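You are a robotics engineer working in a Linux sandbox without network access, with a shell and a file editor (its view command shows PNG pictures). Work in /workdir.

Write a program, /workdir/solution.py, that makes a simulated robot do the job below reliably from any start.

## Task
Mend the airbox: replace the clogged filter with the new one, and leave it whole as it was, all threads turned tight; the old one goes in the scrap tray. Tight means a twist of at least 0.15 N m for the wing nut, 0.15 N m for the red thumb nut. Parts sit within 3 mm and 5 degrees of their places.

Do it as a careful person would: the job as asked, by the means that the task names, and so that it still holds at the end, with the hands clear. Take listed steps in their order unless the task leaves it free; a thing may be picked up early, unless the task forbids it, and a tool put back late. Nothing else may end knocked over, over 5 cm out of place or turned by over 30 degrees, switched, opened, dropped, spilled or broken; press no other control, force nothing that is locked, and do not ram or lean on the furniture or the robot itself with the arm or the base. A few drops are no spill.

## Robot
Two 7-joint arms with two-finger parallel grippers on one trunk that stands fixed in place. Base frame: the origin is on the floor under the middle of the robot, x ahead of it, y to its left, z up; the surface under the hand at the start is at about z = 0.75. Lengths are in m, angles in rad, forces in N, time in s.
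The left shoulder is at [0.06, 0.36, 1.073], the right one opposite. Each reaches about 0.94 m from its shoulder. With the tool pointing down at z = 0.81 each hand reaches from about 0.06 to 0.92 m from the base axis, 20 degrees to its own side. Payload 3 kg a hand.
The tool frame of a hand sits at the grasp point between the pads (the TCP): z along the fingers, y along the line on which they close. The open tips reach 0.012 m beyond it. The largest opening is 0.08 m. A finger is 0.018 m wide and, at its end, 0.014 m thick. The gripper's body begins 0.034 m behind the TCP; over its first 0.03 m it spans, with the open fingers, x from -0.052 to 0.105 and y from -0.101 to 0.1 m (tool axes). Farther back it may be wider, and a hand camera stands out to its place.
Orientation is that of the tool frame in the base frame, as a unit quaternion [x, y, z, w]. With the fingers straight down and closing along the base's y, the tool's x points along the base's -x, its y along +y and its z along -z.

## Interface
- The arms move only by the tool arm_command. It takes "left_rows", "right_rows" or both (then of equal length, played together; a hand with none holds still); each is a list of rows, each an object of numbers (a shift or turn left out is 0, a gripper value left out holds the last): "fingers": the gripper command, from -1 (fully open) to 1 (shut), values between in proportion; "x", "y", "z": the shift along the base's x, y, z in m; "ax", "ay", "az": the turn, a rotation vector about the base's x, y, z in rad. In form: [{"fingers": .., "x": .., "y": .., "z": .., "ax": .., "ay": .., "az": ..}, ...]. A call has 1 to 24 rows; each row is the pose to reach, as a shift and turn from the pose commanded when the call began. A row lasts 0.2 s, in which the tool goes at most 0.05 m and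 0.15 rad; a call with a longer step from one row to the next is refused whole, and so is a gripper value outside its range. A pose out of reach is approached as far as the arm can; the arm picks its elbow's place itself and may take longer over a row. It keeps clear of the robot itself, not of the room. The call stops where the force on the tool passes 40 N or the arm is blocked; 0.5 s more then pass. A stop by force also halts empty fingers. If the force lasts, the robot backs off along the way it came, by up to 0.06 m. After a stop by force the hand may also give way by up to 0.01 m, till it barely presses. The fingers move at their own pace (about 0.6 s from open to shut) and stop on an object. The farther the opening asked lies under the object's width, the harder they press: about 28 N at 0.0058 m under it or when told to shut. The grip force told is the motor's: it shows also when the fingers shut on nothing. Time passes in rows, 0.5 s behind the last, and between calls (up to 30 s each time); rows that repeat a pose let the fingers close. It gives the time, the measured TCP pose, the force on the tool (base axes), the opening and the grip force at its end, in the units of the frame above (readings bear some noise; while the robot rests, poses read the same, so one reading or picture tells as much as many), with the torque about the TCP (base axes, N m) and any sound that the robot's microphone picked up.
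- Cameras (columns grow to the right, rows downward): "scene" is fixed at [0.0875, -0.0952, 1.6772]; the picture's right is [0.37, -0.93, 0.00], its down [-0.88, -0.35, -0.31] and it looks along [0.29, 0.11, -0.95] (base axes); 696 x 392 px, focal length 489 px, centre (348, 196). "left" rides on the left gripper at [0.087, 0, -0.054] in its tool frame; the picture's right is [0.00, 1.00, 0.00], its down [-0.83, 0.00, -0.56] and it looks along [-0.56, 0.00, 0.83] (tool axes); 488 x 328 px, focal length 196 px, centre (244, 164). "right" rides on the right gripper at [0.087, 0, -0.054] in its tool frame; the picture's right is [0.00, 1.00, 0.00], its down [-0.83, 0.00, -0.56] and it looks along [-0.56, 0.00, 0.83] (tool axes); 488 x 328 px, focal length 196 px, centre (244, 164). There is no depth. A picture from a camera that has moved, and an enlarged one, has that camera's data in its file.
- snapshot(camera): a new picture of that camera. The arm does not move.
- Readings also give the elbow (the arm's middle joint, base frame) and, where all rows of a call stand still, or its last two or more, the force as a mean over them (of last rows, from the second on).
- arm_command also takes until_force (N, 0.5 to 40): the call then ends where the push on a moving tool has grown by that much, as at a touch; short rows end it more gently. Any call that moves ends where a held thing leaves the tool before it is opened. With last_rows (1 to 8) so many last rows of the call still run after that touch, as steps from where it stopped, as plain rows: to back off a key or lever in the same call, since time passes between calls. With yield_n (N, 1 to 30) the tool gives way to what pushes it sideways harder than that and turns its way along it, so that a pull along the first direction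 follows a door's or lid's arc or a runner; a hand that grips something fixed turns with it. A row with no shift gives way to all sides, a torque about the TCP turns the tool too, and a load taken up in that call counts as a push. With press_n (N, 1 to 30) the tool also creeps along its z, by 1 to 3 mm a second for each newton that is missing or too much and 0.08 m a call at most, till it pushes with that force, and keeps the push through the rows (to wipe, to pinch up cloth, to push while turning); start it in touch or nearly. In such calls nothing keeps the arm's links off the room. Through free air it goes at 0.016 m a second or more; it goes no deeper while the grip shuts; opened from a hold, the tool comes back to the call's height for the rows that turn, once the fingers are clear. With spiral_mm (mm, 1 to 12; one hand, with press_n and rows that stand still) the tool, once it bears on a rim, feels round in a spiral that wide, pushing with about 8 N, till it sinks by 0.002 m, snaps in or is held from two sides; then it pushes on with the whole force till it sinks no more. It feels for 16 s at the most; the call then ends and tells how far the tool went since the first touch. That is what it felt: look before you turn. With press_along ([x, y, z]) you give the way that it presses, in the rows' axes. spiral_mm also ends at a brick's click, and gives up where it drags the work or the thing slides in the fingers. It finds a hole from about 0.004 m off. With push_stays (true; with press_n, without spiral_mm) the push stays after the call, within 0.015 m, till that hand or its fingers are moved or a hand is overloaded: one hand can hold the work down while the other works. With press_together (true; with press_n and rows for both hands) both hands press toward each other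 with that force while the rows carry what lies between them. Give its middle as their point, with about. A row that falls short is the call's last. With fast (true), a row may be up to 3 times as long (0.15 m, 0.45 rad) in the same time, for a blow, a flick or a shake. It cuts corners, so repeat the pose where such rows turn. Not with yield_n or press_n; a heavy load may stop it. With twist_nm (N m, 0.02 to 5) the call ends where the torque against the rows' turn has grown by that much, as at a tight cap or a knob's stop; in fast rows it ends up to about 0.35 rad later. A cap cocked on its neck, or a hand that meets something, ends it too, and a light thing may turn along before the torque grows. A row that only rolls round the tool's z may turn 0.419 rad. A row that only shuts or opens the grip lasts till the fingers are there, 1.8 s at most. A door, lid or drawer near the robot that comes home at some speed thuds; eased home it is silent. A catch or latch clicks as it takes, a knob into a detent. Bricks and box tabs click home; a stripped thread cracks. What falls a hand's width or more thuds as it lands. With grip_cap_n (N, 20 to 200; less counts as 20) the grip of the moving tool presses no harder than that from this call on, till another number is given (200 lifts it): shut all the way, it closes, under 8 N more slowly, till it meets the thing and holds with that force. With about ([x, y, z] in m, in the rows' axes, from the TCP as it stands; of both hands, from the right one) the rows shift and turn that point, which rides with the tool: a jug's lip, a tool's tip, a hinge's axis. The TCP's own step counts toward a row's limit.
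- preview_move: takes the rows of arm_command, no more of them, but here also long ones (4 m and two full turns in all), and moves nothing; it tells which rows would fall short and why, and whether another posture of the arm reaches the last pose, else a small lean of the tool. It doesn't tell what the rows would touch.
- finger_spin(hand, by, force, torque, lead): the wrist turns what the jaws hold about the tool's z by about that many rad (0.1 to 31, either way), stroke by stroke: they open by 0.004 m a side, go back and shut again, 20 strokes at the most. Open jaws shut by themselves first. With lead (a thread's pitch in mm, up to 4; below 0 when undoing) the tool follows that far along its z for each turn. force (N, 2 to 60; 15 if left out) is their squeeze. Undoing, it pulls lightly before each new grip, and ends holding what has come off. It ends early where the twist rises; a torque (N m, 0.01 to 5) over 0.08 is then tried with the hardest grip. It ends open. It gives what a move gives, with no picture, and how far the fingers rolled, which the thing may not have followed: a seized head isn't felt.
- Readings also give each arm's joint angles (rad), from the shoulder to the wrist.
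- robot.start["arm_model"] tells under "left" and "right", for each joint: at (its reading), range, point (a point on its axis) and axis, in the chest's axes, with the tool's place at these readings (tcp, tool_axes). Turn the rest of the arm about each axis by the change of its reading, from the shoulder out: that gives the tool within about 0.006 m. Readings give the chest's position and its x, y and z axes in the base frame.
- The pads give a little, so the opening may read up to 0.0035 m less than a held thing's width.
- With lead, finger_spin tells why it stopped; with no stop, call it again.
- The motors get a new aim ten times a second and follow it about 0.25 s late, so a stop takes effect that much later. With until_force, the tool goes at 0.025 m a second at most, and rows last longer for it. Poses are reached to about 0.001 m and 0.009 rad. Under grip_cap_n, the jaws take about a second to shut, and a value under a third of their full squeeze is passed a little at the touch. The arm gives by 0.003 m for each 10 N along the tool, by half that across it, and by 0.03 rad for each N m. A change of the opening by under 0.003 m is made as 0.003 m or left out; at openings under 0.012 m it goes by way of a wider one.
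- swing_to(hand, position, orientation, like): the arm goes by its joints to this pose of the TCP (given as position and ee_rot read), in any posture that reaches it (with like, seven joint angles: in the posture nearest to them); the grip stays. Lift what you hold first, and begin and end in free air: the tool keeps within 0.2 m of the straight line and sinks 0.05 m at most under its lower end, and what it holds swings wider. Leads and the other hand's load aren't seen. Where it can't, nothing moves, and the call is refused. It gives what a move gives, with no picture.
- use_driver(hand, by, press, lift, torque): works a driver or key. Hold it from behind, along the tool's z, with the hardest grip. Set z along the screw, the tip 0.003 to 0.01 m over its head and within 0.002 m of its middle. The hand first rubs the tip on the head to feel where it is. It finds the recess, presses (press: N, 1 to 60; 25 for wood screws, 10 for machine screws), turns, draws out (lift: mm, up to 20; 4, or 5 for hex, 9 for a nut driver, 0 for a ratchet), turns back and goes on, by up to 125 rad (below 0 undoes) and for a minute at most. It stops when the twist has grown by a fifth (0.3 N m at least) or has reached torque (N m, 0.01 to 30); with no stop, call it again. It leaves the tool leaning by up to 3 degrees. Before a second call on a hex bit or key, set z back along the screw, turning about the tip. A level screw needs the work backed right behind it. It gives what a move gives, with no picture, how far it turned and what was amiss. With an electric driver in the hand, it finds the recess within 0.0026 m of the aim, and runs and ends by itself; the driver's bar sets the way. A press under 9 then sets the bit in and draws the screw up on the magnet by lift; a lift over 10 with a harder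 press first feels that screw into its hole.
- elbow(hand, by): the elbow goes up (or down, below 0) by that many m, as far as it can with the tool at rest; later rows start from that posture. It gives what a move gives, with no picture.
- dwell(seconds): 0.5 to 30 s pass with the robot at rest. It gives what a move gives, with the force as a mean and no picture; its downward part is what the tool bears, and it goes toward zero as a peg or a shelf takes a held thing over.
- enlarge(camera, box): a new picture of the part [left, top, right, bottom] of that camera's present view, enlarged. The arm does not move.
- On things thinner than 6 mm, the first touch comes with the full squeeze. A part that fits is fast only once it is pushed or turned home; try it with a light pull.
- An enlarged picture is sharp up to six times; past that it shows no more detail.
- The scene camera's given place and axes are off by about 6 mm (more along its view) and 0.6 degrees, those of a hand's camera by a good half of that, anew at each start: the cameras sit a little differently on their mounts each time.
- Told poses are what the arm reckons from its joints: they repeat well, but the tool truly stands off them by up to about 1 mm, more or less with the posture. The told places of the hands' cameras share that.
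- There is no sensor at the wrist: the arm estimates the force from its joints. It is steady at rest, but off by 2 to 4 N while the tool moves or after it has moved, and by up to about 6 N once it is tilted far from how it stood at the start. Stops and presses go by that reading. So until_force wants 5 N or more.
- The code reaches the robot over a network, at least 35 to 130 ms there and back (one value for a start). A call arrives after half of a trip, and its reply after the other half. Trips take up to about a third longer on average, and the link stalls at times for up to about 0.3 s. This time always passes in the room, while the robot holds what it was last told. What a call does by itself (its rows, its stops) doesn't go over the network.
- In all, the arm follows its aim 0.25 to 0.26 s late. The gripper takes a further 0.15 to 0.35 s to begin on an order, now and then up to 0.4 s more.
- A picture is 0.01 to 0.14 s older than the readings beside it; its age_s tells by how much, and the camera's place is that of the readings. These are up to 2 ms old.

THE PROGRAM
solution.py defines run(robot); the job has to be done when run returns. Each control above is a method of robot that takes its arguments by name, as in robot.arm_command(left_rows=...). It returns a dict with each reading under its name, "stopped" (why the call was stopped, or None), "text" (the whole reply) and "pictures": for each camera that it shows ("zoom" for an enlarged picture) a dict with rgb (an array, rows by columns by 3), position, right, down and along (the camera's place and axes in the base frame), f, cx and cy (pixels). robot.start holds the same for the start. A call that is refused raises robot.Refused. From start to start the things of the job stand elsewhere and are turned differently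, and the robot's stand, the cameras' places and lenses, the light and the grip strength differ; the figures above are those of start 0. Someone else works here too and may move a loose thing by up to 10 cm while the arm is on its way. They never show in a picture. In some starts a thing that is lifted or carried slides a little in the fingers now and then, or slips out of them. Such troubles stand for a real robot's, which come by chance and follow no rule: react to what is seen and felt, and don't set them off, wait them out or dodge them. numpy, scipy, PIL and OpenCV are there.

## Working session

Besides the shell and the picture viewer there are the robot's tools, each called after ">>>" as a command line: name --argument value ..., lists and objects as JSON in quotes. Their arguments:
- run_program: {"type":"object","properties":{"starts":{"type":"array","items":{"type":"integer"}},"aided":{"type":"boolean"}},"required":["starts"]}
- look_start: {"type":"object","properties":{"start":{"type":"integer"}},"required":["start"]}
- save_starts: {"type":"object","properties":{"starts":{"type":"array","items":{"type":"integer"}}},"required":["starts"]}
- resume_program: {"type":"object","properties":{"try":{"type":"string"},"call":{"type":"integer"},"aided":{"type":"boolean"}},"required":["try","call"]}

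Start 0 reads:
t: 0.0
left_position: [0.5111, 0.1623, 1.0213]
left_ee_rot: [0.0, 1.0, 0.0, 0.0]
left_contact_force: [0.0, 0.0, 0.0]
left_moment: [0.0, 0.0, -0.01]
left_grip_width: 0.0799
left_grip_force: 0.0
left_joint angles: [0.33, -0.105, 0.082, 2.327, 0.01, 0.918, 0.405]
left_elbow: [0.1041, 0.3379, 1.3961]
right_position: [0.4888, -0.2653, 1.0262]
right_ee_rot: [-0.001, 1.0, 0.0, 0.0]
right_contact_force: [0.0, 0.0, -0.1]
right_moment: [0.01, 0.0, -0.01]
right_grip_width: 0.0799
right_grip_force: 0.0
right_joint angles: [0.11, -0.272, 0.105, 2.489, 0.035, 0.923, 0.188]
right_elbow: [0.0539, -0.352, 1.3989]
chest position: [-0.0, 0.0001, 1.0731]
chest axes: [[1.0, 0.0004, 0.0], [-0.0004, 1.0, 0.0], [0.0, 0.0, 1.0]]
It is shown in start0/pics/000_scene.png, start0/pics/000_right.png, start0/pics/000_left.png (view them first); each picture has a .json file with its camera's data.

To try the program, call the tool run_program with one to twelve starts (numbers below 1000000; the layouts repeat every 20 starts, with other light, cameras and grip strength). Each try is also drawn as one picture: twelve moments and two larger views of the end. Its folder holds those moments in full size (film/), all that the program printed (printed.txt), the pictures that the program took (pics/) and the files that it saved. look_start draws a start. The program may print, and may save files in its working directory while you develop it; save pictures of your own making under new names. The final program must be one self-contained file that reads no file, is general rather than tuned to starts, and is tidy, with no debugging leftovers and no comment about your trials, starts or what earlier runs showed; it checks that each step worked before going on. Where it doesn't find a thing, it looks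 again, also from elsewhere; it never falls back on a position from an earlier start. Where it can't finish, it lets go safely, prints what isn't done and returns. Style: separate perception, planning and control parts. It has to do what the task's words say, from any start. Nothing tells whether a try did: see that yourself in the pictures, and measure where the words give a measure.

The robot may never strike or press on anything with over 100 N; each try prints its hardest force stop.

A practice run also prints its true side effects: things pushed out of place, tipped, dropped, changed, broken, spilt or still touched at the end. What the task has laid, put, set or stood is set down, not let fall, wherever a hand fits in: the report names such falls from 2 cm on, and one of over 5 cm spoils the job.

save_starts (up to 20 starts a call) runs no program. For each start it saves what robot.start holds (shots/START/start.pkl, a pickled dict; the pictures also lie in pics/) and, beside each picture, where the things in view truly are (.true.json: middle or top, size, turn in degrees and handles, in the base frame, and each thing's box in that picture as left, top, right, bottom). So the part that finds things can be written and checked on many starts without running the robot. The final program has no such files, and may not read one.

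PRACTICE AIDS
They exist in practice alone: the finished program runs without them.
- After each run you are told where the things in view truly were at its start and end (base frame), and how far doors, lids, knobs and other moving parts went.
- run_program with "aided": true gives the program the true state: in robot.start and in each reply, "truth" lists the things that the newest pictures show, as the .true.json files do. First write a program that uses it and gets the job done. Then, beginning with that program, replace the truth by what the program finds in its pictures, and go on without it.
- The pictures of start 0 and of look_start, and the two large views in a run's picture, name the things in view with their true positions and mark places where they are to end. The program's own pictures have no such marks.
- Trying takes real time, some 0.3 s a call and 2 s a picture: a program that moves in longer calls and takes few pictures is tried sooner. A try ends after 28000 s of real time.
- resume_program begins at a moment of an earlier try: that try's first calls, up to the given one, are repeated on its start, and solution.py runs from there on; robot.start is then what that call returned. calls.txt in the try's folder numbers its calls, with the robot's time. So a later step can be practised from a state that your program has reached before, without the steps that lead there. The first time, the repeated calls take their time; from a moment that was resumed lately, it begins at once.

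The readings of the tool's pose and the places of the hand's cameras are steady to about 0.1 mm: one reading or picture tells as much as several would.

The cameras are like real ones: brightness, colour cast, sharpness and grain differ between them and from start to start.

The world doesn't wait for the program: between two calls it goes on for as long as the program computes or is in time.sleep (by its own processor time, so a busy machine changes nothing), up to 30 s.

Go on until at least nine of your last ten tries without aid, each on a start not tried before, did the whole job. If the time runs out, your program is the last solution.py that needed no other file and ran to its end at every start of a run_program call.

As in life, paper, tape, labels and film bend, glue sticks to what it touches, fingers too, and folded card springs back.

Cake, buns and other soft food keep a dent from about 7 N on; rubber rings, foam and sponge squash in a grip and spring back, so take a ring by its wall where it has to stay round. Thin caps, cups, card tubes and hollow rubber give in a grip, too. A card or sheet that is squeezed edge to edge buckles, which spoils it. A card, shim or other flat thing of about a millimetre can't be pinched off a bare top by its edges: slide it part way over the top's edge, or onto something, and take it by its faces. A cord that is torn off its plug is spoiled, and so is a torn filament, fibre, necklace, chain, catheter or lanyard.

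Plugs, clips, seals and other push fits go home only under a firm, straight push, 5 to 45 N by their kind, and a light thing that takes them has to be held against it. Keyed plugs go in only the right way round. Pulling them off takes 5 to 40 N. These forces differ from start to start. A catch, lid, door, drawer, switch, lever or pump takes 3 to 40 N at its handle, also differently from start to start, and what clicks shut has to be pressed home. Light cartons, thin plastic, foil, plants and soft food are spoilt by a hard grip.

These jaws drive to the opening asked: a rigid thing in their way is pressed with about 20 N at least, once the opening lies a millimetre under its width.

```bash
cd /workdir; ls -laR . | head -50; cat start0/pics/*.json; nproc; free -g; python3 -V; python3 -c "import cv2, scipy, numpy; print(cv2.__version__, scipy.__version__, numpy.__version__)"; pip list 2>/dev/null
```

```text
.:
total 16
drwxr-xr-x  4 agent agent 4096 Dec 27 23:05 .
drwxr-xr-x 22 root  root  4096 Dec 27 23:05 ..
drwxr-xr-x  2 agent agent 4096 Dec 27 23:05 pics
drwxr-xr-x  3 agent agent 4096 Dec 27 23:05 start0

./pics:
total 8
drwxr-xr-x 2 agent agent 4096 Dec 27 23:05 .
drwxr-xr-x 4 agent agent 4096 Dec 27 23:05 ..

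./start0:
total 12
drwxr-xr-x 3 agent agent 4096 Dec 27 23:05 .
drwxr-xr-x 4 agent agent 4096 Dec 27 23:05 ..
drwxr-xr-x 2 agent agent 4096 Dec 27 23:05 pics

./start0/pics:
total 888
drwxr-xr-x 2 agent agent   4096 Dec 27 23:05 .
drwxr-xr-x 3 agent agent   4096 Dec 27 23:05 ..
-rw-r--r-- 1 agent agent    195 Jan  1  1970 000_left.json
-rw-r--r-- 1 agent agent 241587 Jan  1  1970 000_left.png
-rw-r--r-- 1 agent agent    195 Jan  1  1970 000_right.json
-rw-r--r-- 1 agent agent 232438 Jan  1  1970 000_right.png
-rw-r--r-- 1 agent agent    199 Jan  1  1970 000_scene.json
-rw-r--r-- 1 agent agent 411064 Jan  1  1970 000_scene.png
{"position": [0.4245, 0.1626, 1.0749], "right": [0.001, 1.0, 0.0002], "down": [0.8259, -0.0009, 0.5639], "along": [0.5639, -0.0004, -0.8259], "f": 195.5, "cx": 244.0, "cy": 164.0, "age_s": 0.019}{"position": [0.4026, -0.2655, 1.0794], "right": [-0.0001, 1.0, 0.0004], "down": [0.826, -0.0002, 0.5636], "along": [0.5636, 0.0004, -0.826], "f": 195.5, "cx": 244.0, "cy": 164.0, "age_s": 0.013}{"position": [0.0875, -0.0952, 1.6772], "right": [0.3683, -0.9297, 0.0], "down": [-0.8838, -0.3502, -0.3102], "along": [0.2884, 0.1142, -0.9507], "f": 489.1, "cx": 348.0, "cy": 196.0, "age_s": 0.076}2
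               total        used        free      shared  buff/cache   available
Mem:               3           0           3           0           0           3
Swap:              0           0           0
Python 3.13.15
4.12.0 1.16.1 2.3.5
```

View /workdir/start0/pics/000_scene.png

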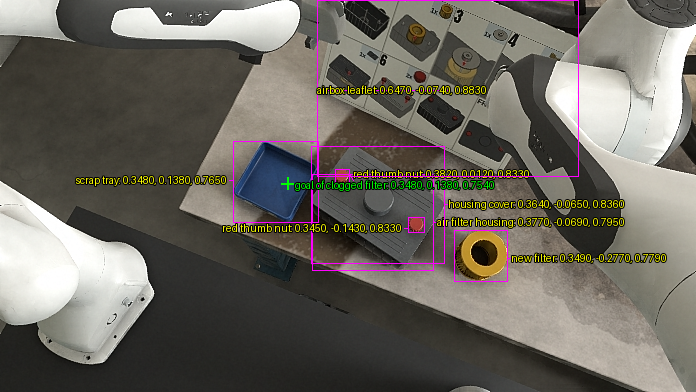

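View /workdir/start0/pics/000_right.png

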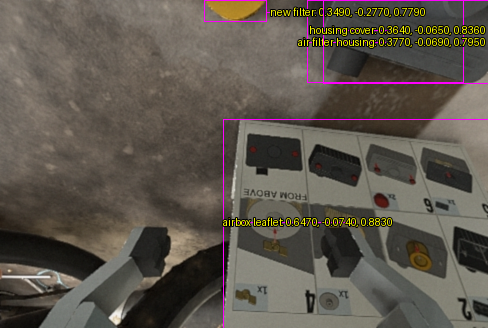

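View /workdir/start0/pics/000_left.png

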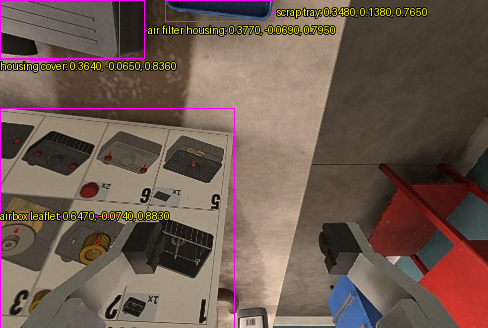

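>>> save_starts --starts '[0,1,2,3,4,5,6,7,8,9,10,11,12,13,14,15,16,17,18,19]'

```text
shots/0: start.pkl, pics/000_scene.true.json, pics/000_right.true.json, pics/000_left.true.json
shots/1: start.pkl, pics/000_scene.true.json, pics/000_right.true.json, pics/000_left.true.json
shots/2: start.pkl, pics/000_scene.true.json, pics/000_right.true.json, pics/000_left.true.json
shots/3: start.pkl, pics/000_scene.true.json, pics/000_right.true.json, pics/000_left.true.json
shots/4: start.pkl, pics/000_scene.true.json, pics/000_right.true.json, pics/000_left.true.json
shots/5: start.pkl, pics/000_scene.true.json, pics/000_right.true.json, pics/000_left.true.json
shots/6: start.pkl, pics/000_scene.true.json, pics/000_right.true.json, pics/000_left.true.json
shots/7: start.pkl, pics/000_scene.true.json, pics/000_right.true.json, pics/000_left.true.json
shots/8: start.pkl, pics/000_scene.true.json, pics/000_right.true.json, pics/000_left.true.json
shots/9: start.pkl, pics/000_scene.true.json, pics/000_right.true.json, pics/000_left.true.json
shots/10: start.pkl, pics/000_scene.true.json, pics/000_right.true.json, pics/000_left.true.json
shots/11: start.pkl, pics/000_scene.true.json, pics/000_right.true.json, pics/000_left.true.json
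shots/12: start.pkl, pics/000_scene.true.json, pics/000_right.true.json, pics/000_left.true.json
shots/13: start.pkl, pics/000_scene.true.json, pics/000_right.true.json, pics/000_left.true.json
shots/14: start.pkl, pics/000_scene.true.json, pics/000_right.true.json, pics/000_left.true.json
shots/15: start.pkl, pics/000_scene.true.json, pics/000_right.true.json, pics/000_left.true.json
shots/16: start.pkl, pics/000_scene.true.json, pics/000_right.true.json, pics/000_left.true.json
shots/17: start.pkl, pics/000_scene.true.json, pics/000_right.true.json, pics/000_left.true.json
shots/18: start.pkl, pics/000_scene.true.json, pics/000_right.true.json, pics/000_left.true.json
shots/19: start.pkl, pics/000_scene.true.json, pics/000_right.true.json, pics/000_left.true.json
```

```bash
cd /workdir; ls shots/0 shots/0/pics; cat shots/0/pics/000_scene.true.json; echo; python3 -c "
import pickle
s=pickle.load(open('shots/0/start.pkl','rb'))
for k,v in s.items():
    if k=='pictures':
        for c,p in v.items(): print(c,{a:(b if a!='rgb' else b.shape) for a,b in p.items()})
    else: print(k,':',v)
"
python3 -c "
from PIL import Image
ims=[Image.open(f'shots/{i}/pics/000_scene.png') for i in range(20)]
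for k in range(0,20,6):
    sub=ims[k:k+6]
    W=Image.new('RGB',(696*2,392*3))
    for j,im in enumerate(sub): W.paste(im,((j%2)*696,(j//2)*392))
    W.save(f'/tmp/m{k}.png')
"
```

```text
shots/0:
pics
start.pkl

shots/0/pics:
000_left.json
000_left.png
000_left.true.json
000_right.json
000_right.png
000_right.true.json
000_scene.json
000_scene.png
000_scene.true.json
{"time_s": 0.0, "things": [{"name": "air filter housing", "centre": [0.377, -0.069, 0.795], "size": [0.21, 0.168, 0.09], "yaw": -103.0, "tilt": 0, "foot_top_z": [0.75, 0.84], "box": [312, 174, 433, 270]}, {"name": "new filter", "centre": [0.349, -0.277, 0.779], "size": [0.084, 0.082, 0.058], "yaw": -87.0, "tilt": 0, "foot_top_z": [0.75, 0.808], "box": [454, 230, 507, 281]}, {"name": "housing cover", "centre": [0.364, -0.065, 0.836], "size": [0.21, 0.14, 0.032], "yaw": -103.0, "tilt": 0, "foot_top_z": [0.82, 0.852], "box": [311, 146, 444, 263]}, {"name": "red thumb nut", "centre": [0.382, 0.012, 0.833], "size": [0.024, 0.024, 0.018], "yaw": -103.0, "tilt": 0, "foot_top_z": [0.824, 0.842], "box": [335, 169, 349, 184]}, {"name": "red thumb nut", "centre": [0.345, -0.143, 0.833], "size": [0.024, 0.024, 0.018], "yaw": -103.0, "tilt": 0, "foot_top_z": [0.824, 0.842], "box": [408, 217, 424, 232]}, {"name": "scrap tray", "top": [0.348, 0.138, 0.754], "size": [0.119, 0.119], "yaw": -95.0}, {"name": "scrap tray", "centre": [0.348, 0.138, 0.765], "size": [0.125, 0.125, 0.03], "yaw": -95.0, "tilt": 0, "foot_top_z": [0.75, 0.78], "box": [233, 141, 318, 222]}, {"name": "airbox leaflet", "centre": [0.647, -0.074, 0.883], "size": [0.42, 0.193, 0.265], "yaw": -96.0, "tilt": 0, "foot_top_z": [0.75, 1.015], "box": [317, 0, 578, 176]}]}
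stopped : None
text : t: 0.0
left_position: [0.5111, 0.1623, 1.0213]
left_ee_rot: [0.0, 1.0, 0.0, 0.0]
left_contact_force: [0.0, 0.0, 0.0]
left_moment: [0.0, 0.0, -0.01]
left_grip_width: 0.0799
left_grip_force: 0.0
left_joint angles: [0.33, -0.105, 0.082, 2.327, 0.01, 0.918, 0.405]
left_elbow: [0.1041, 0.3379, 1.3961]
right_position: [0.4888, -0.2653, 1.0262]
right_ee_rot: [-0.001, 1.0, 0.0, 0.0]
right_contact_force: [0.0, 0.0, -0.1]
right_moment: [0.01, 0.0, -0.01]
right_grip_width: 0.0799
right_grip_force: 0.0
right_joint angles: [0.11, -0.272, 0.105, 2.489, 0.035, 0.923, 0.188]
right_elbow: [0.0539, -0.352, 1.3989]
chest position: [-0.0, 0.0001, 1.0731]
chest axes: [[1.0, 0.0004, 0.0], [-0.0004, 1.0, 0.0], [0.0, 0.0, 1.0]]
t : 0.0
left_position : [0.5111, 0.1623, 1.0213]
left_ee_rot : [0.0, 1.0, 0.0, 0.0]
left_contact_force : [0.0, 0.0, 0.0]
left_moment : [0.0, 0.0, -0.01]
left_grip_width : 0.0799
left_grip_force : 0.0
left_joint angles : [0.33, -0.105, 0.082, 2.327, 0.01, 0.918, 0.405]
left_elbow : [0.1041, 0.3379, 1.3961]
right_position : [0.4888, -0.2653, 1.0262]
right_ee_rot : [-0.001, 1.0, 0.0, 0.0]
right_contact_force : [0.0, 0.0, -0.1]
right_moment : [0.01, 0.0, -0.01]
right_grip_width : 0.0799
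right_grip_force : 0.0
right_joint angles : [0.11, -0.272, 0.105, 2.489, 0.035, 0.923, 0.188]
right_elbow : [0.0539, -0.352, 1.3989]
chest position : [-0.0, 0.0001, 1.0731]
chest axes : [[1.0, 0.0004, 0.0], [-0.0004, 1.0, 0.0], [0.0, 0.0, 1.0]]
scene {'position': array([ 0.0875, -0.0952,  1.6772]), 'right': array([ 0.3683, -0.9297,  0.    ]), 'down': array([-0.8838, -0.3502, -0.3102]), 'along': array([ 0.2884,  0.1142, -0.9507]), 'f': 489.1, 'cx': 348.0, 'cy': 196.0, 'age_s': 0.076, 'rgb': (392, 696, 3)}
right {'position': array([ 0.4026, -0.2655,  1.0794]), 'right': array([-1.e-04,  1.e+00,  4.e-04]), 'down': array([ 8.260e-01, -2.000e-04,  5.636e-01]), 'along': array([ 5.636e-01,  4.000e-04, -8.260e-01]), 'f': 195.5, 'cx': 244.0, 'cy': 164.0, 'age_s': 0.013, 'rgb': (328, 488, 3)}
left {'position': array([0.4245, 0.1626, 1.0749]), 'right': array([1.e-03, 1.e+00, 2.e-04]), 'down': array([ 0.8259, -0.0009,  0.5639]), 'along': array([ 5.639e-01, -4.000e-04, -8.259e-01]), 'f': 195.5, 'cx': 244.0, 'cy': 164.0, 'age_s': 0.019, 'rgb': (328, 488, 3)}
arm_model : {'left': {'at': [0.32969, -0.10402, 0.08255, 2.32687, 0.01047, 0.91822, 0.40474], 'range': [[-2.86234, 2.86234], [-1.72788, 1.72788], [-2.86234, 2.86234], [0.10472, 3.03687], [-2.86234, 2.86234], [-0.57596, 3.12414], [-3.64774, 2.07694]], 'point': [[0.06, 0.36, 0.0], [0.06, 0.36, 0.0], [0.0289, 0.3706, 0.3143], [0.1041, 0.3377, 0.3228], [0.4302, 0.1969, 0.1553], [0.4302, 0.1969, 0.1553], [0.5112, 0.1622, 0.0483]], 'axis': [[0.0, 0.0, -1.0], [0.3237, 0.9462, 0.0], [0.0983, -0.0336, -0.9946], [0.4001, 0.9164, 0.0086], [-0.7304, 0.3132, 0.607], [0.3943, 0.919, 0.0003], [-0.0004, -0.0001, 1.0]], 'slides': [False, False, False, False, False, False, False], 'tcp': [0.5112, 0.1622, -0.0517], 'tool_axes': [[-1.0, 0.0006, -0.0004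], [0.0006, 1.0, 0.0001], [0.0004, 0.0001, -1.0]]}, 'right': {'at': [0.11013, -0.2714, 0.10455, 2.48936, 0.03543, 0.92276, 0.18884], 'range': [[-2.86234, 2.86234], [-1.72788, 1.72788], [-2.86234, 2.86234], [0.10472, 3.03687], [-2.86234, 2.86234], [-0.57596, 3.12414], [-3.64774, 2.07694]], 'point': [[0.06, -0.36, 0.0], [0.06, -0.36, 0.0], [-0.0242, -0.3693, 0.3044], [0.0534, -0.3521, 0.3264], [0.4024, -0.2821, 0.1603], [0.4024, -0.2821, 0.1603], [0.4888, -0.2655, 0.0533]], 'axis': [[0.0, 0.0, 1.0], [-0.1099, 0.9939, 0.0], [-0.2665, -0.0295, 0.9634], [-0.2093, 0.9775, -0.028], [0.7829, 0.1503, -0.6038], [-0.1884, 0.9821, 0.0002], [-0.0001, 0.0002, -1.0]], 'slides': [False, False, False, False, False, False, False], 'tcp': [0.4888, -0.2655, -0.0467], 'tool_axes': [[-1.0, -0.0007, 0.0001], [-0.0007, 1.0, 0.0002], [-0.0001, 0.0002, -1.0]]}}
```

View /tmp/m0.png

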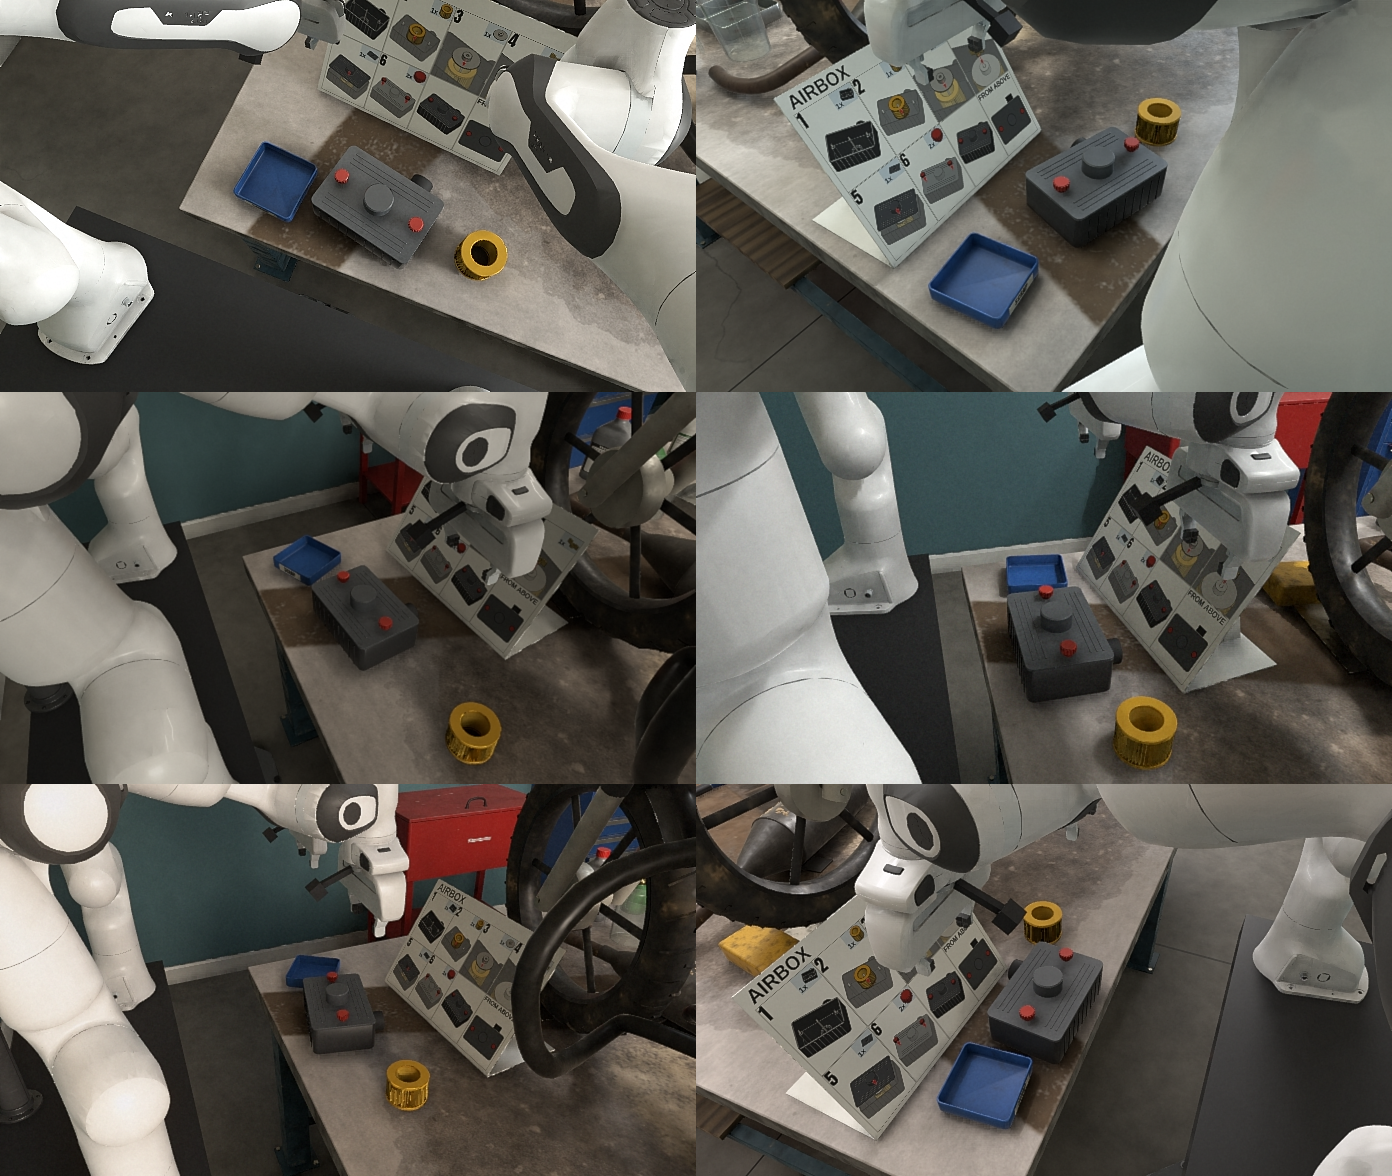

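```bash
cd /workdir; python3 -c "
import json,pickle,numpy as np
for i in range(20):
    s=pickle.load(open(f'shots/{i}/start.pkl','rb'))
    T={}
    for c in ['scene','left','right']:
        for t in json.load(open(f'shots/{i}/pics/000_{c}.true.json'))['things']:
            T[(t['name'],tuple(t.get('centre',t.get('top'))))]=t
    print(i,'L',s['left_position'],'R',s['right_position'],'cam',s['pictures']['scene']['position'],s['pictures']['scene']['f'],s['pictures']['left']['f'],s['pictures']['right']['f'],s['chest position'])
    for (n,c),t in T.items():
        if 'top' in t: continue
        print('    ',n,c,t['size'],t['yaw'])
"
```

```text
0 L [0.5111, 0.1623, 1.0213] R [0.4888, -0.2653, 1.0262] cam [ 0.0875 -0.0952  1.6772] 489.1 195.5 195.5 [-0.0, 0.0001, 1.0731]
     air filter housing (0.377, -0.069, 0.795) [0.21, 0.168, 0.09] -103.0
     new filter (0.349, -0.277, 0.779) [0.084, 0.082, 0.058] -87.0
     housing cover (0.364, -0.065, 0.836) [0.21, 0.14, 0.032] -103.0
     red thumb nut (0.382, 0.012, 0.833) [0.024, 0.024, 0.018] -103.0
     red thumb nut (0.345, -0.143, 0.833) [0.024, 0.024, 0.018] -103.0
     scrap tray (0.348, 0.138, 0.765) [0.125, 0.125, 0.03] -95.0
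     airbox leaflet (0.647, -0.074, 0.883) [0.42, 0.193, 0.265] -96.0
1 L [0.5042, 0.1181, 1.0758] R [0.5521, -0.2342, 1.0915] cam [0.0529 0.5297 1.4205] 538.5 195.5 195.5 [-0.0001, 0.0, 1.073]
     air filter housing (0.394, -0.065, 0.795) [0.21, 0.168, 0.09] -104.0
     new filter (0.385, -0.295, 0.779) [0.084, 0.082, 0.058] -45.0
     housing cover (0.38, -0.062, 0.836) [0.21, 0.14, 0.032] -104.0
     red thumb nut (0.4, 0.016, 0.833) [0.024, 0.024, 0.018] -104.0
     red thumb nut (0.361, -0.14, 0.833) [0.024, 0.024, 0.018] -104.0
     airbox leaflet (0.656, 0.054, 0.883) [0.42, 0.193, 0.265] -86.0
     scrap tray (0.413, 0.193, 0.765) [0.125, 0.125, 0.03] -81.0
2 L [0.5399, 0.1147, 1.0767] R [0.5299, -0.3017, 1.0672] cam [ 0.1467 -0.7105  1.4847] 462.6 195.5 195.5 [0.0, 0.0001, 1.0731]
     air filter housing (0.469, -0.102, 0.795) [0.21, 0.168, 0.09] -83.0
     new filter (0.507, -0.424, 0.779) [0.084, 0.082, 0.058] -100.0
     housing cover (0.455, -0.103, 0.836) [0.21, 0.14, 0.032] -83.0
     red thumb nut (0.445, -0.024, 0.833) [0.024, 0.024, 0.018] -83.0
     red thumb nut (0.464, -0.183, 0.833) [0.024, 0.024, 0.018] -83.0
     scrap tray (0.423, 0.146, 0.765) [0.125, 0.125, 0.03] -64.0
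     airbox leaflet (0.746, -0.085, 0.883) [0.42, 0.193, 0.265] -83.0
3 L [0.5032, 0.3293, 1.0331] R [0.5057, -0.1158, 1.0319] cam [ 0.1646 -0.609   1.3416] 508.8 195.5 195.5 [0.0001, -0.0, 1.0733]
     air filter housing (0.369, 0.045, 0.795) [0.21, 0.168, 0.09] -92.0
     new filter (0.424, -0.173, 0.779) [0.084, 0.082, 0.058] 11.0
     housing cover (0.355, 0.046, 0.836) [0.21, 0.14, 0.032] -92.0
     red thumb nut (0.358, 0.126, 0.833) [0.024, 0.024, 0.018] -92.0
     red thumb nut (0.352, -0.034, 0.833) [0.024, 0.024, 0.018] -92.0
     airbox leaflet (0.6, 0.126, 0.883) [0.42, 0.193, 0.265] -83.0
     scrap tray (0.381, 0.297, 0.765) [0.125, 0.125, 0.03] -100.0
4 L [0.5536, 0.2954, 1.0646] R [0.5097, -0.1727, 1.1122] cam [ 0.1512 -0.9573  1.5232] 538.5 195.5 195.5 [-0.0001, -0.0001, 1.073]
     air filter housing (0.531, 0.0, 0.795) [0.21, 0.168, 0.09] -102.0
     new filter (0.561, -0.269, 0.779) [0.084, 0.082, 0.058] 127.0
     housing cover (0.517, 0.003, 0.836) [0.21, 0.14, 0.032] -102.0
     red thumb nut (0.534, 0.081, 0.833) [0.024, 0.024, 0.018] -102.0
     red thumb nut (0.5, -0.075, 0.833) [0.024, 0.024, 0.018] -102.0
     scrap tray (0.535, 0.227, 0.765) [0.125, 0.125, 0.03] -123.0
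     airbox leaflet (0.816, -0.068, 0.883) [0.42, 0.193, 0.265] -85.0
5 L [0.5326, 0.1568, 1.0718] R [0.4905, -0.2285, 1.0488] cam [0.2318 0.5376 1.4928] 501.8 195.5 195.5 [-0.0, 0.0001, 1.0731]
     air filter housing (0.486, -0.03, 0.795) [0.21, 0.168, 0.09] -93.0
     new filter (0.572, -0.237, 0.779) [0.084, 0.082, 0.058] -133.0
     housing cover (0.472, -0.03, 0.836) [0.21, 0.14, 0.032] -93.0
     red thumb nut (0.476, 0.05, 0.833) [0.024, 0.024, 0.018] -93.0
     red thumb nut (0.468, -0.11, 0.833) [0.024, 0.024, 0.018] -93.0
     airbox leaflet (0.701, 0.099, 0.883) [0.42, 0.193, 0.265] -93.0
     scrap tray (0.502, 0.164, 0.765) [0.125, 0.125, 0.03] -84.0
6 L [0.6441, 0.1651, 1.0322] R [0.4781, -0.2356, 1.0441] cam [ 0.0173 -0.6119  1.4095] 523.1 195.5 195.5 [-0.0001, -0.0001, 1.0731]
     air filter housing (0.358, -0.081, 0.795) [0.21, 0.168, 0.09] -100.0
     new filter (0.355, -0.277, 0.779) [0.084, 0.082, 0.058] -106.0
     housing cover (0.344, -0.078, 0.836) [0.21, 0.14, 0.032] -100.0
     red thumb nut (0.359, 0.0, 0.833) [0.024, 0.024, 0.018] -100.0
     red thumb nut (0.33, -0.157, 0.833) [0.024, 0.024, 0.018] -100.0
     airbox leaflet (0.608, -0.136, 0.883) [0.42, 0.193, 0.265] -93.0
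     scrap tray (0.391, 0.166, 0.765) [0.125, 0.125, 0.03] -86.0
7 L [0.5485, 0.3005, 1.0526] R [0.5724, -0.1922, 1.1193] cam [-0.0483  0.8602  1.5905] 538.5 195.5 195.5 [0.0001, 0.0001, 1.073]
     air filter housing (0.445, -0.007, 0.795) [0.21, 0.168, 0.09] -70.0
     new filter (0.383, -0.252, 0.779) [0.084, 0.082, 0.058] 170.0
     housing cover (0.431, -0.012, 0.836) [0.21, 0.14, 0.032] -70.0
     red thumb nut (0.405, 0.064, 0.833) [0.024, 0.024, 0.018] -70.0
     red thumb nut (0.458, -0.087, 0.833) [0.024, 0.024, 0.018] -70.0
     scrap tray (0.474, 0.258, 0.765) [0.125, 0.125, 0.03] -92.0
     airbox leaflet (0.689, 0.117, 0.883) [0.42, 0.193, 0.265] -92.0
8 L [0.4064, 0.056, 1.0944] R [0.511, -0.3392, 1.0922] cam [ 0.1371 -0.683   1.4177] 538.5 195.5 195.5 [-0.0, 0.0001, 1.073]
     air filter housing (0.501, -0.119, 0.795) [0.21, 0.168, 0.09] -100.0
     new filter (0.567, -0.348, 0.779) [0.084, 0.082, 0.058] -44.0
     housing cover (0.487, -0.117, 0.836) [0.21, 0.14, 0.032] -100.0
     red thumb nut (0.501, -0.038, 0.833) [0.024, 0.024, 0.018] -100.0
     red thumb nut (0.474, -0.195, 0.833) [0.024, 0.024, 0.018] -100.0
     scrap tray (0.48, 0.136, 0.765) [0.125, 0.125, 0.03] -76.0
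     airbox leaflet (0.78, -0.191, 0.883) [0.42, 0.193, 0.265] -87.0
9 L [0.5369, 0.2869, 1.1055] R [0.4755, -0.2259, 1.0261] cam [0.1149 0.6139 1.4707] 445.9 195.5 195.5 [0.0001, 0.0001, 1.0729]
     air filter housing (0.394, -0.027, 0.795) [0.21, 0.168, 0.09] -104.0
     new filter (0.366, -0.311, 0.779) [0.084, 0.082, 0.058] 11.0
     housing cover (0.38, -0.024, 0.836) [0.21, 0.14, 0.032] -104.0
     red thumb nut (0.399, 0.054, 0.833) [0.024, 0.024, 0.018] -104.0
     red thumb nut (0.361, -0.101, 0.833) [0.024, 0.024, 0.018] -104.0
     airbox leaflet (0.667, -0.066, 0.883) [0.42, 0.193, 0.265] -102.0
     scrap tray (0.364, 0.261, 0.765) [0.125, 0.125, 0.03] -86.0
10 L [0.5401, 0.2394, 1.036] R [0.5124, -0.2093, 1.0566] cam [-0.0143 -0.8442  1.5921] 538.5 195.5 195.5 [0.0, -0.0, 1.0729]
     air filter housing (0.374, -0.011, 0.795) [0.21, 0.168, 0.09] -98.0
     new filter (0.393, -0.203, 0.779) [0.084, 0.082, 0.058] 155.0
     housing cover (0.36, -0.009, 0.836) [0.21, 0.14, 0.032] -98.0
     red thumb nut (0.371, 0.071, 0.833) [0.024, 0.024, 0.018] -98.0
     red thumb nut (0.35, -0.088, 0.833) [0.024, 0.024, 0.018] -98.0
     airbox leaflet (0.616, -0.027, 0.883) [0.42, 0.193, 0.265] -91.0
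     scrap tray (0.43, 0.308, 0.765) [0.125, 0.125, 0.03] -99.0
11 L [0.5954, 0.3095, 1.015] R [0.563, -0.1279, 1.0855] cam [0.1424 0.6449 1.4281] 432.8 195.5 195.5 [0.0003, -0.0001, 1.0729]
     air filter housing (0.482, 0.051, 0.795) [0.21, 0.168, 0.09] -90.0
     new filter (0.549, -0.203, 0.779) [0.084, 0.082, 0.058] -144.0
     housing cover (0.468, 0.051, 0.836) [0.21, 0.14, 0.032] -90.0
     red thumb nut (0.467, 0.131, 0.833) [0.024, 0.024, 0.018] -90.0
     red thumb nut (0.468, -0.029, 0.833) [0.024, 0.024, 0.018] -90.0
     scrap tray (0.447, 0.279, 0.765) [0.125, 0.125, 0.03] -106.0
     airbox leaflet (0.775, 0.01, 0.883) [0.42, 0.193, 0.265] -102.0
12 L [0.6482, 0.1975, 1.1206] R [0.5921, -0.2854, 1.0506] cam [-0.1676 -0.9486  1.536 ] 538.5 195.5 195.5 [-0.0, 0.0001, 1.073]
     air filter housing (0.5, -0.082, 0.795) [0.21, 0.168, 0.09] -125.0
     new filter (0.504, -0.382, 0.779) [0.084, 0.082, 0.058] 117.0
     housing cover (0.488, -0.074, 0.836) [0.21, 0.14, 0.032] -125.0
     red thumb nut (0.533, -0.008, 0.833) [0.024, 0.024, 0.018] -125.0
     red thumb nut (0.443, -0.14, 0.833) [0.024, 0.024, 0.018] -125.0
     airbox leaflet (0.769, 0.023, 0.883) [0.42, 0.193, 0.265] -90.0
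     scrap tray (0.497, 0.166, 0.765) [0.125, 0.125, 0.03] -121.0
13 L [0.6355, 0.1136, 1.0573] R [0.4647, -0.4464, 1.0865] cam [ 0.0942 -0.8631  1.1493] 538.5 195.5 195.5 [0.0, -0.0, 1.0731]
     air filter housing (0.515, -0.159, 0.795) [0.21, 0.168, 0.09] -91.0
     new filter (0.565, -0.421, 0.779) [0.084, 0.082, 0.058] 129.0
     housing cover (0.501, -0.159, 0.836) [0.21, 0.14, 0.032] -91.0
     red thumb nut (0.502, -0.079, 0.833) [0.024, 0.024, 0.018] -91.0
     red thumb nut (0.5, -0.239, 0.833) [0.024, 0.024, 0.018] -91.0
     scrap tray (0.482, 0.077, 0.765) [0.125, 0.125, 0.03] -84.0
     airbox leaflet (0.797, -0.189, 0.883) [0.42, 0.193, 0.265] -88.0
14 L [0.4059, 0.0558, 1.0893] R [0.5367, -0.3789, 1.0581] cam [ 0.1803 -0.7636  1.3518] 482.2 195.5 195.5 [0.0001, 0.0001, 1.0731]
     air filter housing (0.45, -0.116, 0.795) [0.21, 0.168, 0.09] -76.0
     new filter (0.361, -0.352, 0.779) [0.084, 0.082, 0.058] 61.0
     housing cover (0.436, -0.12, 0.836) [0.21, 0.14, 0.032] -76.0
     red thumb nut (0.417, -0.042, 0.833) [0.024, 0.024, 0.018] -76.0
     red thumb nut (0.456, -0.197, 0.833) [0.024, 0.024, 0.018] -76.0
     scrap tray (0.408, 0.143, 0.765) [0.125, 0.125, 0.03] -101.0
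     airbox leaflet (0.695, -0.077, 0.883) [0.42, 0.193, 0.265] -87.0
15 L [0.5893, 0.1189, 1.1098] R [0.5455, -0.369, 1.0968] cam [0.1471 1.2093 1.7074] 538.5 195.5 195.5 [-0.0001, 0.0, 1.0729]
     air filter housing (0.521, -0.105, 0.795) [0.21, 0.168, 0.09] -102.0
     new filter (0.588, -0.399, 0.779) [0.084, 0.082, 0.058] -149.0
     housing cover (0.507, -0.102, 0.836) [0.21, 0.14, 0.032] -102.0
     red thumb nut (0.523, -0.024, 0.833) [0.024, 0.024, 0.018] -102.0
     red thumb nut (0.491, -0.181, 0.833) [0.024, 0.024, 0.018] -102.0
     scrap tray (0.517, 0.111, 0.765) [0.125, 0.125, 0.03] -109.0
     airbox leaflet (0.819, -0.091, 0.883) [0.42, 0.193, 0.265] -105.0
16 L [0.5971, 0.2271, 1.1023] R [0.524, -0.1947, 1.0288] cam [ 0.1273 -0.6273  1.4077] 500.8 195.5 195.5 [-0.0001, -0.0, 1.0729]
     air filter housing (0.49, -0.044, 0.795) [0.21, 0.168, 0.09] -93.0
     new filter (0.447, -0.278, 0.779) [0.084, 0.082, 0.058] 117.0
     housing cover (0.476, -0.043, 0.836) [0.21, 0.14, 0.032] -93.0
     red thumb nut (0.481, 0.036, 0.833) [0.024, 0.024, 0.018] -93.0
     red thumb nut (0.471, -0.123, 0.833) [0.024, 0.024, 0.018] -93.0
     airbox leaflet (0.712, -0.055, 0.883) [0.42, 0.193, 0.265] -94.0
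     scrap tray (0.487, 0.181, 0.765) [0.125, 0.125, 0.03] -99.0
17 L [0.5301, 0.2912, 1.1235] R [0.6682, -0.1841, 1.091] cam [0.184  0.65   1.4547] 424.6 195.5 195.5 [-0.0, 0.0001, 1.0729]
     air filter housing (0.399, 0.022, 0.795) [0.21, 0.168, 0.09] -94.0
     new filter (0.427, -0.254, 0.779) [0.084, 0.082, 0.058] -159.0
     housing cover (0.385, 0.023, 0.836) [0.21, 0.14, 0.032] -94.0
     red thumb nut (0.391, 0.103, 0.833) [0.024, 0.024, 0.018] -94.0
     red thumb nut (0.379, -0.057, 0.833) [0.024, 0.024, 0.018] -94.0
     airbox leaflet (0.661, 0.019, 0.883) [0.42, 0.193, 0.265] -100.0
     scrap tray (0.311, 0.214, 0.765) [0.125, 0.125, 0.03] -89.0
18 L [0.4656, 0.269, 1.0644] R [0.4958, -0.2086, 1.0316] cam [-0.005  -0.5458  1.388 ] 538.5 195.5 195.5 [0.0001, -0.0002, 1.0732]
     air filter housing (0.462, -0.004, 0.795) [0.21, 0.168, 0.09] -93.0
     new filter (0.447, -0.265, 0.779) [0.084, 0.082, 0.058] 42.0
     housing cover (0.448, -0.004, 0.836) [0.21, 0.14, 0.032] -93.0
     red thumb nut (0.452, 0.076, 0.833) [0.024, 0.024, 0.018] -93.0
     red thumb nut (0.443, -0.083, 0.833) [0.024, 0.024, 0.018] -93.0
     scrap tray (0.503, 0.276, 0.765) [0.125, 0.125, 0.03] -105.0
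     airbox leaflet (0.717, -0.009, 0.883) [0.42, 0.193, 0.265] -94.0
19 L [0.4072, 0.0536, 1.0694] R [0.4249, -0.3189, 1.0756] cam [0.4734 0.5335 1.3456] 446.6 195.5 195.5 [0.0001, -0.0001, 1.0731]
     air filter housing (0.473, -0.176, 0.795) [0.21, 0.168, 0.09] -88.0
     new filter (0.404, -0.419, 0.779) [0.084, 0.082, 0.058] -12.0
     housing cover (0.459, -0.176, 0.836) [0.21, 0.14, 0.032] -88.0
     red thumb nut (0.456, -0.096, 0.833) [0.024, 0.024, 0.018] -88.0
     red thumb nut (0.462, -0.256, 0.833) [0.024, 0.024, 0.018] -88.0
     scrap tray (0.506, 0.044, 0.765) [0.125, 0.125, 0.03] -64.0
```

View /tmp/m6.png

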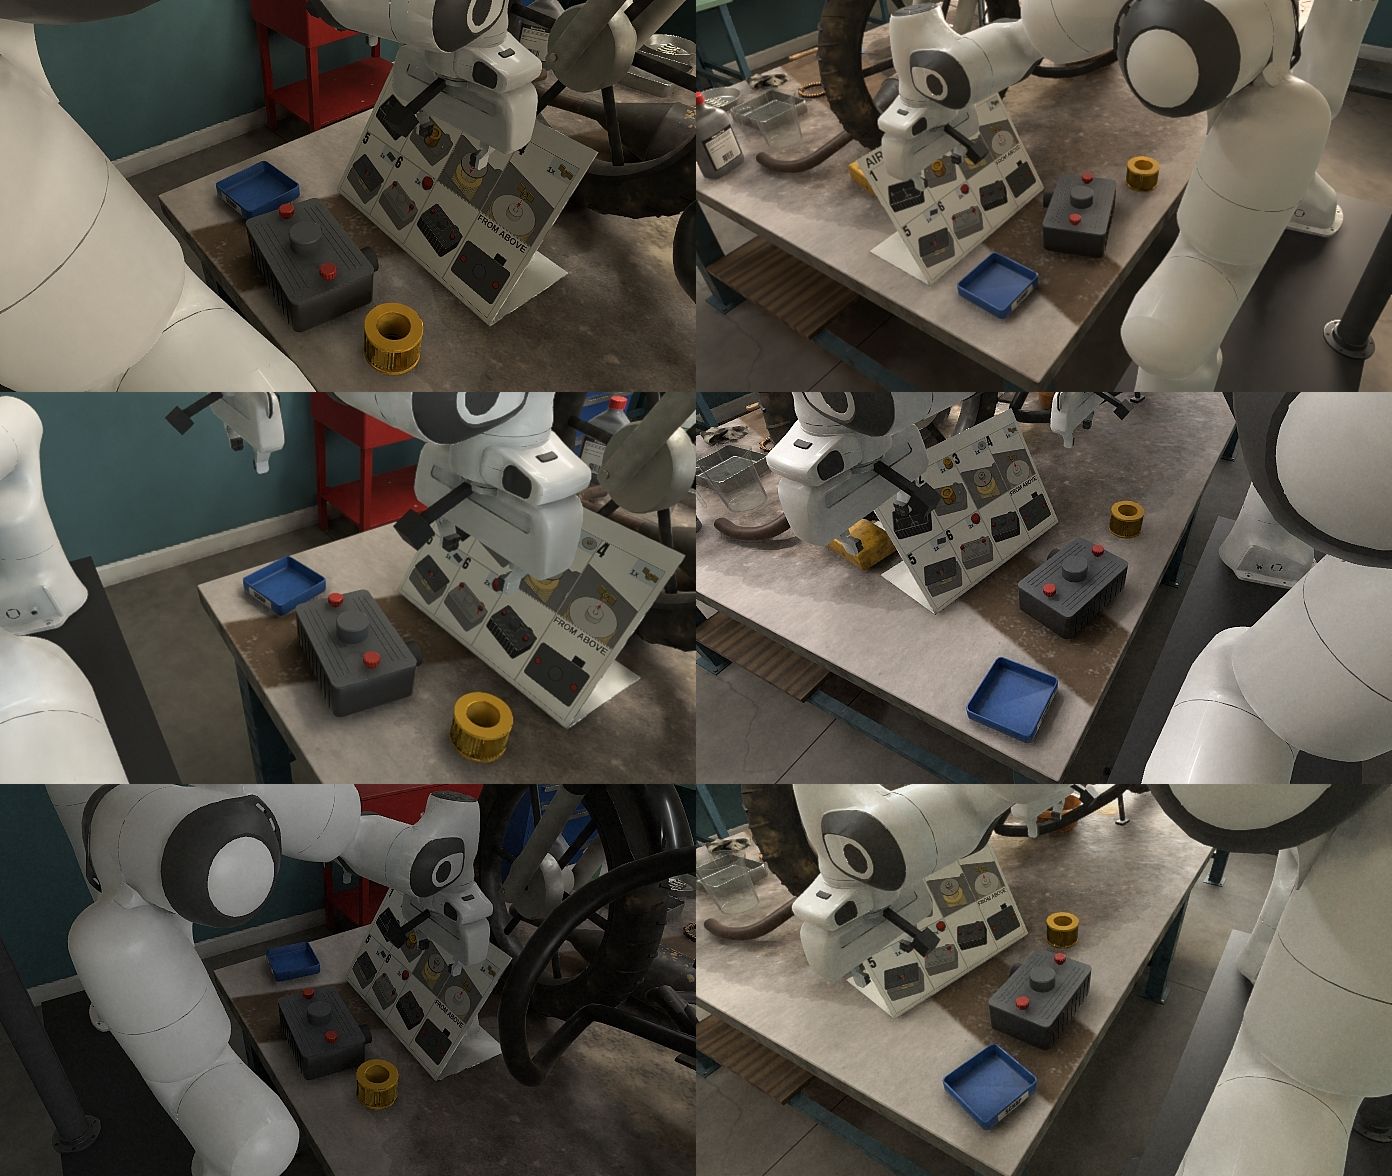

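View /tmp/m12.png

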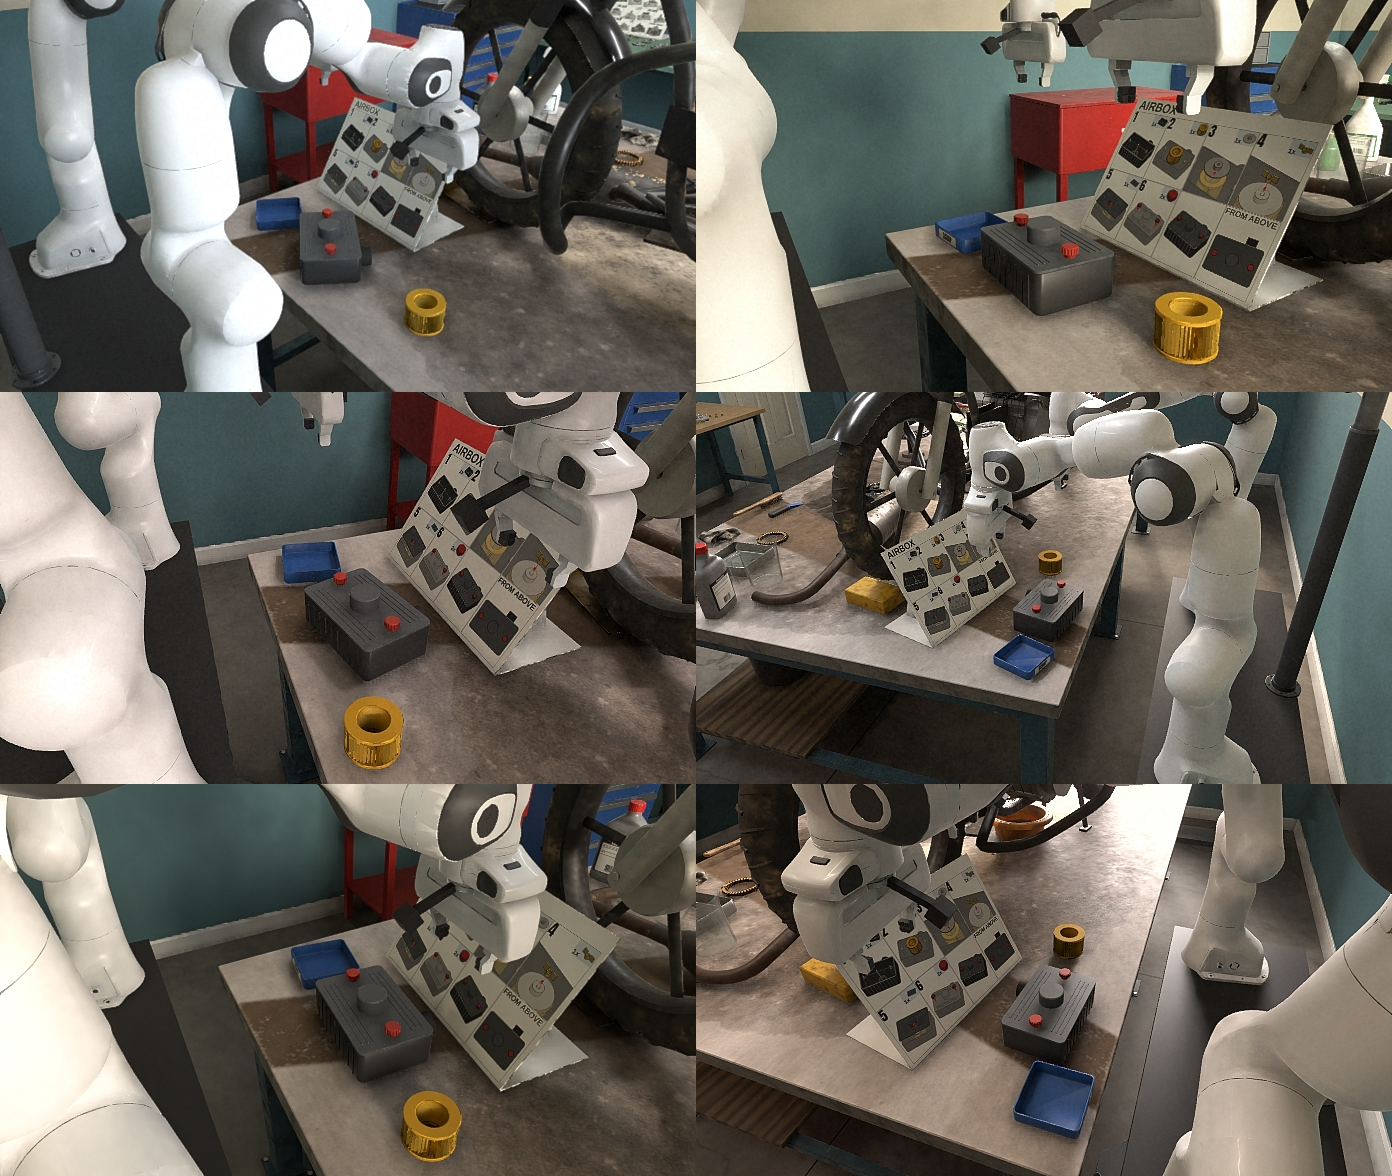

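```bash
mkdir -p /workdir/dev; cd /workdir; cat > solution.py <<'EOF'
import numpy as np
from scipy.spatial.transform import Rotation as Rot

def go(robot, st, hand, p, R=None, fingers=None):
    p0=np.array(st[hand+'_position']); R0=Rot.from_quat(st[hand+'_ee_rot'])
    d=np.array(p)-p0
    rv=(R*R0.inv()).as_rotvec() if R is not None else np.zeros(3)
    n=int(max(1,np.ceil(np.linalg.norm(d)/0.04),np.ceil(np.linalg.norm(rv)/0.13)))
    rows=[dict(x=d[0]*k/n,y=d[1]*k/n,z=d[2]*k/n,ax=rv[0]*k/n,ay=rv[1]*k/n,az=rv[2]*k/n) for k in range(1,n+1)]
    return robot.arm_command(**{hand+'_rows':rows})

def run(robot):
    st=robot.start
    print(st['truth'])
    D=Rot.from_quat([0,1,0,0])
    st=go(robot,st,'left',[0.45,0.35,1.1],D)
    print(st['text']); print(st.keys(), st['pictures'].keys())
    st=go(robot,st,'right',[0.45,-0.074,1.0],Rot.from_rotvec([0,-0.35,0])*D)
    st=robot.snapshot(camera='right')
    print(st['text']); print(st.keys())
    r=robot.enlarge(camera='right',box=[44,0,244,164])
    print(r['text'], {k:(v if k!='rgb' else v.shape) for k,v in r['pictures']['zoom'].items()})
    robot.enlarge(camera='right',box=[244,0,444,164])
    robot.enlarge(camera='right',box=[44,120,244,300])
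    robot.enlarge(camera='right',box=[244,120,444,300])
    st=go(robot,st,'right',[0.364,-0.065,0.93],D)
    st=robot.snapshot(camera='right')
    print(st['truth'])
    robot.enlarge(camera='right',box=[124,0,364,160])
    robot.snapshot(camera='scene')
    robot.enlarge(camera='scene',box=[300,130,460,280])
    robot.enlarge(camera='scene',box=[440,220,520,290])
EOF
```

```text
(no output)
```

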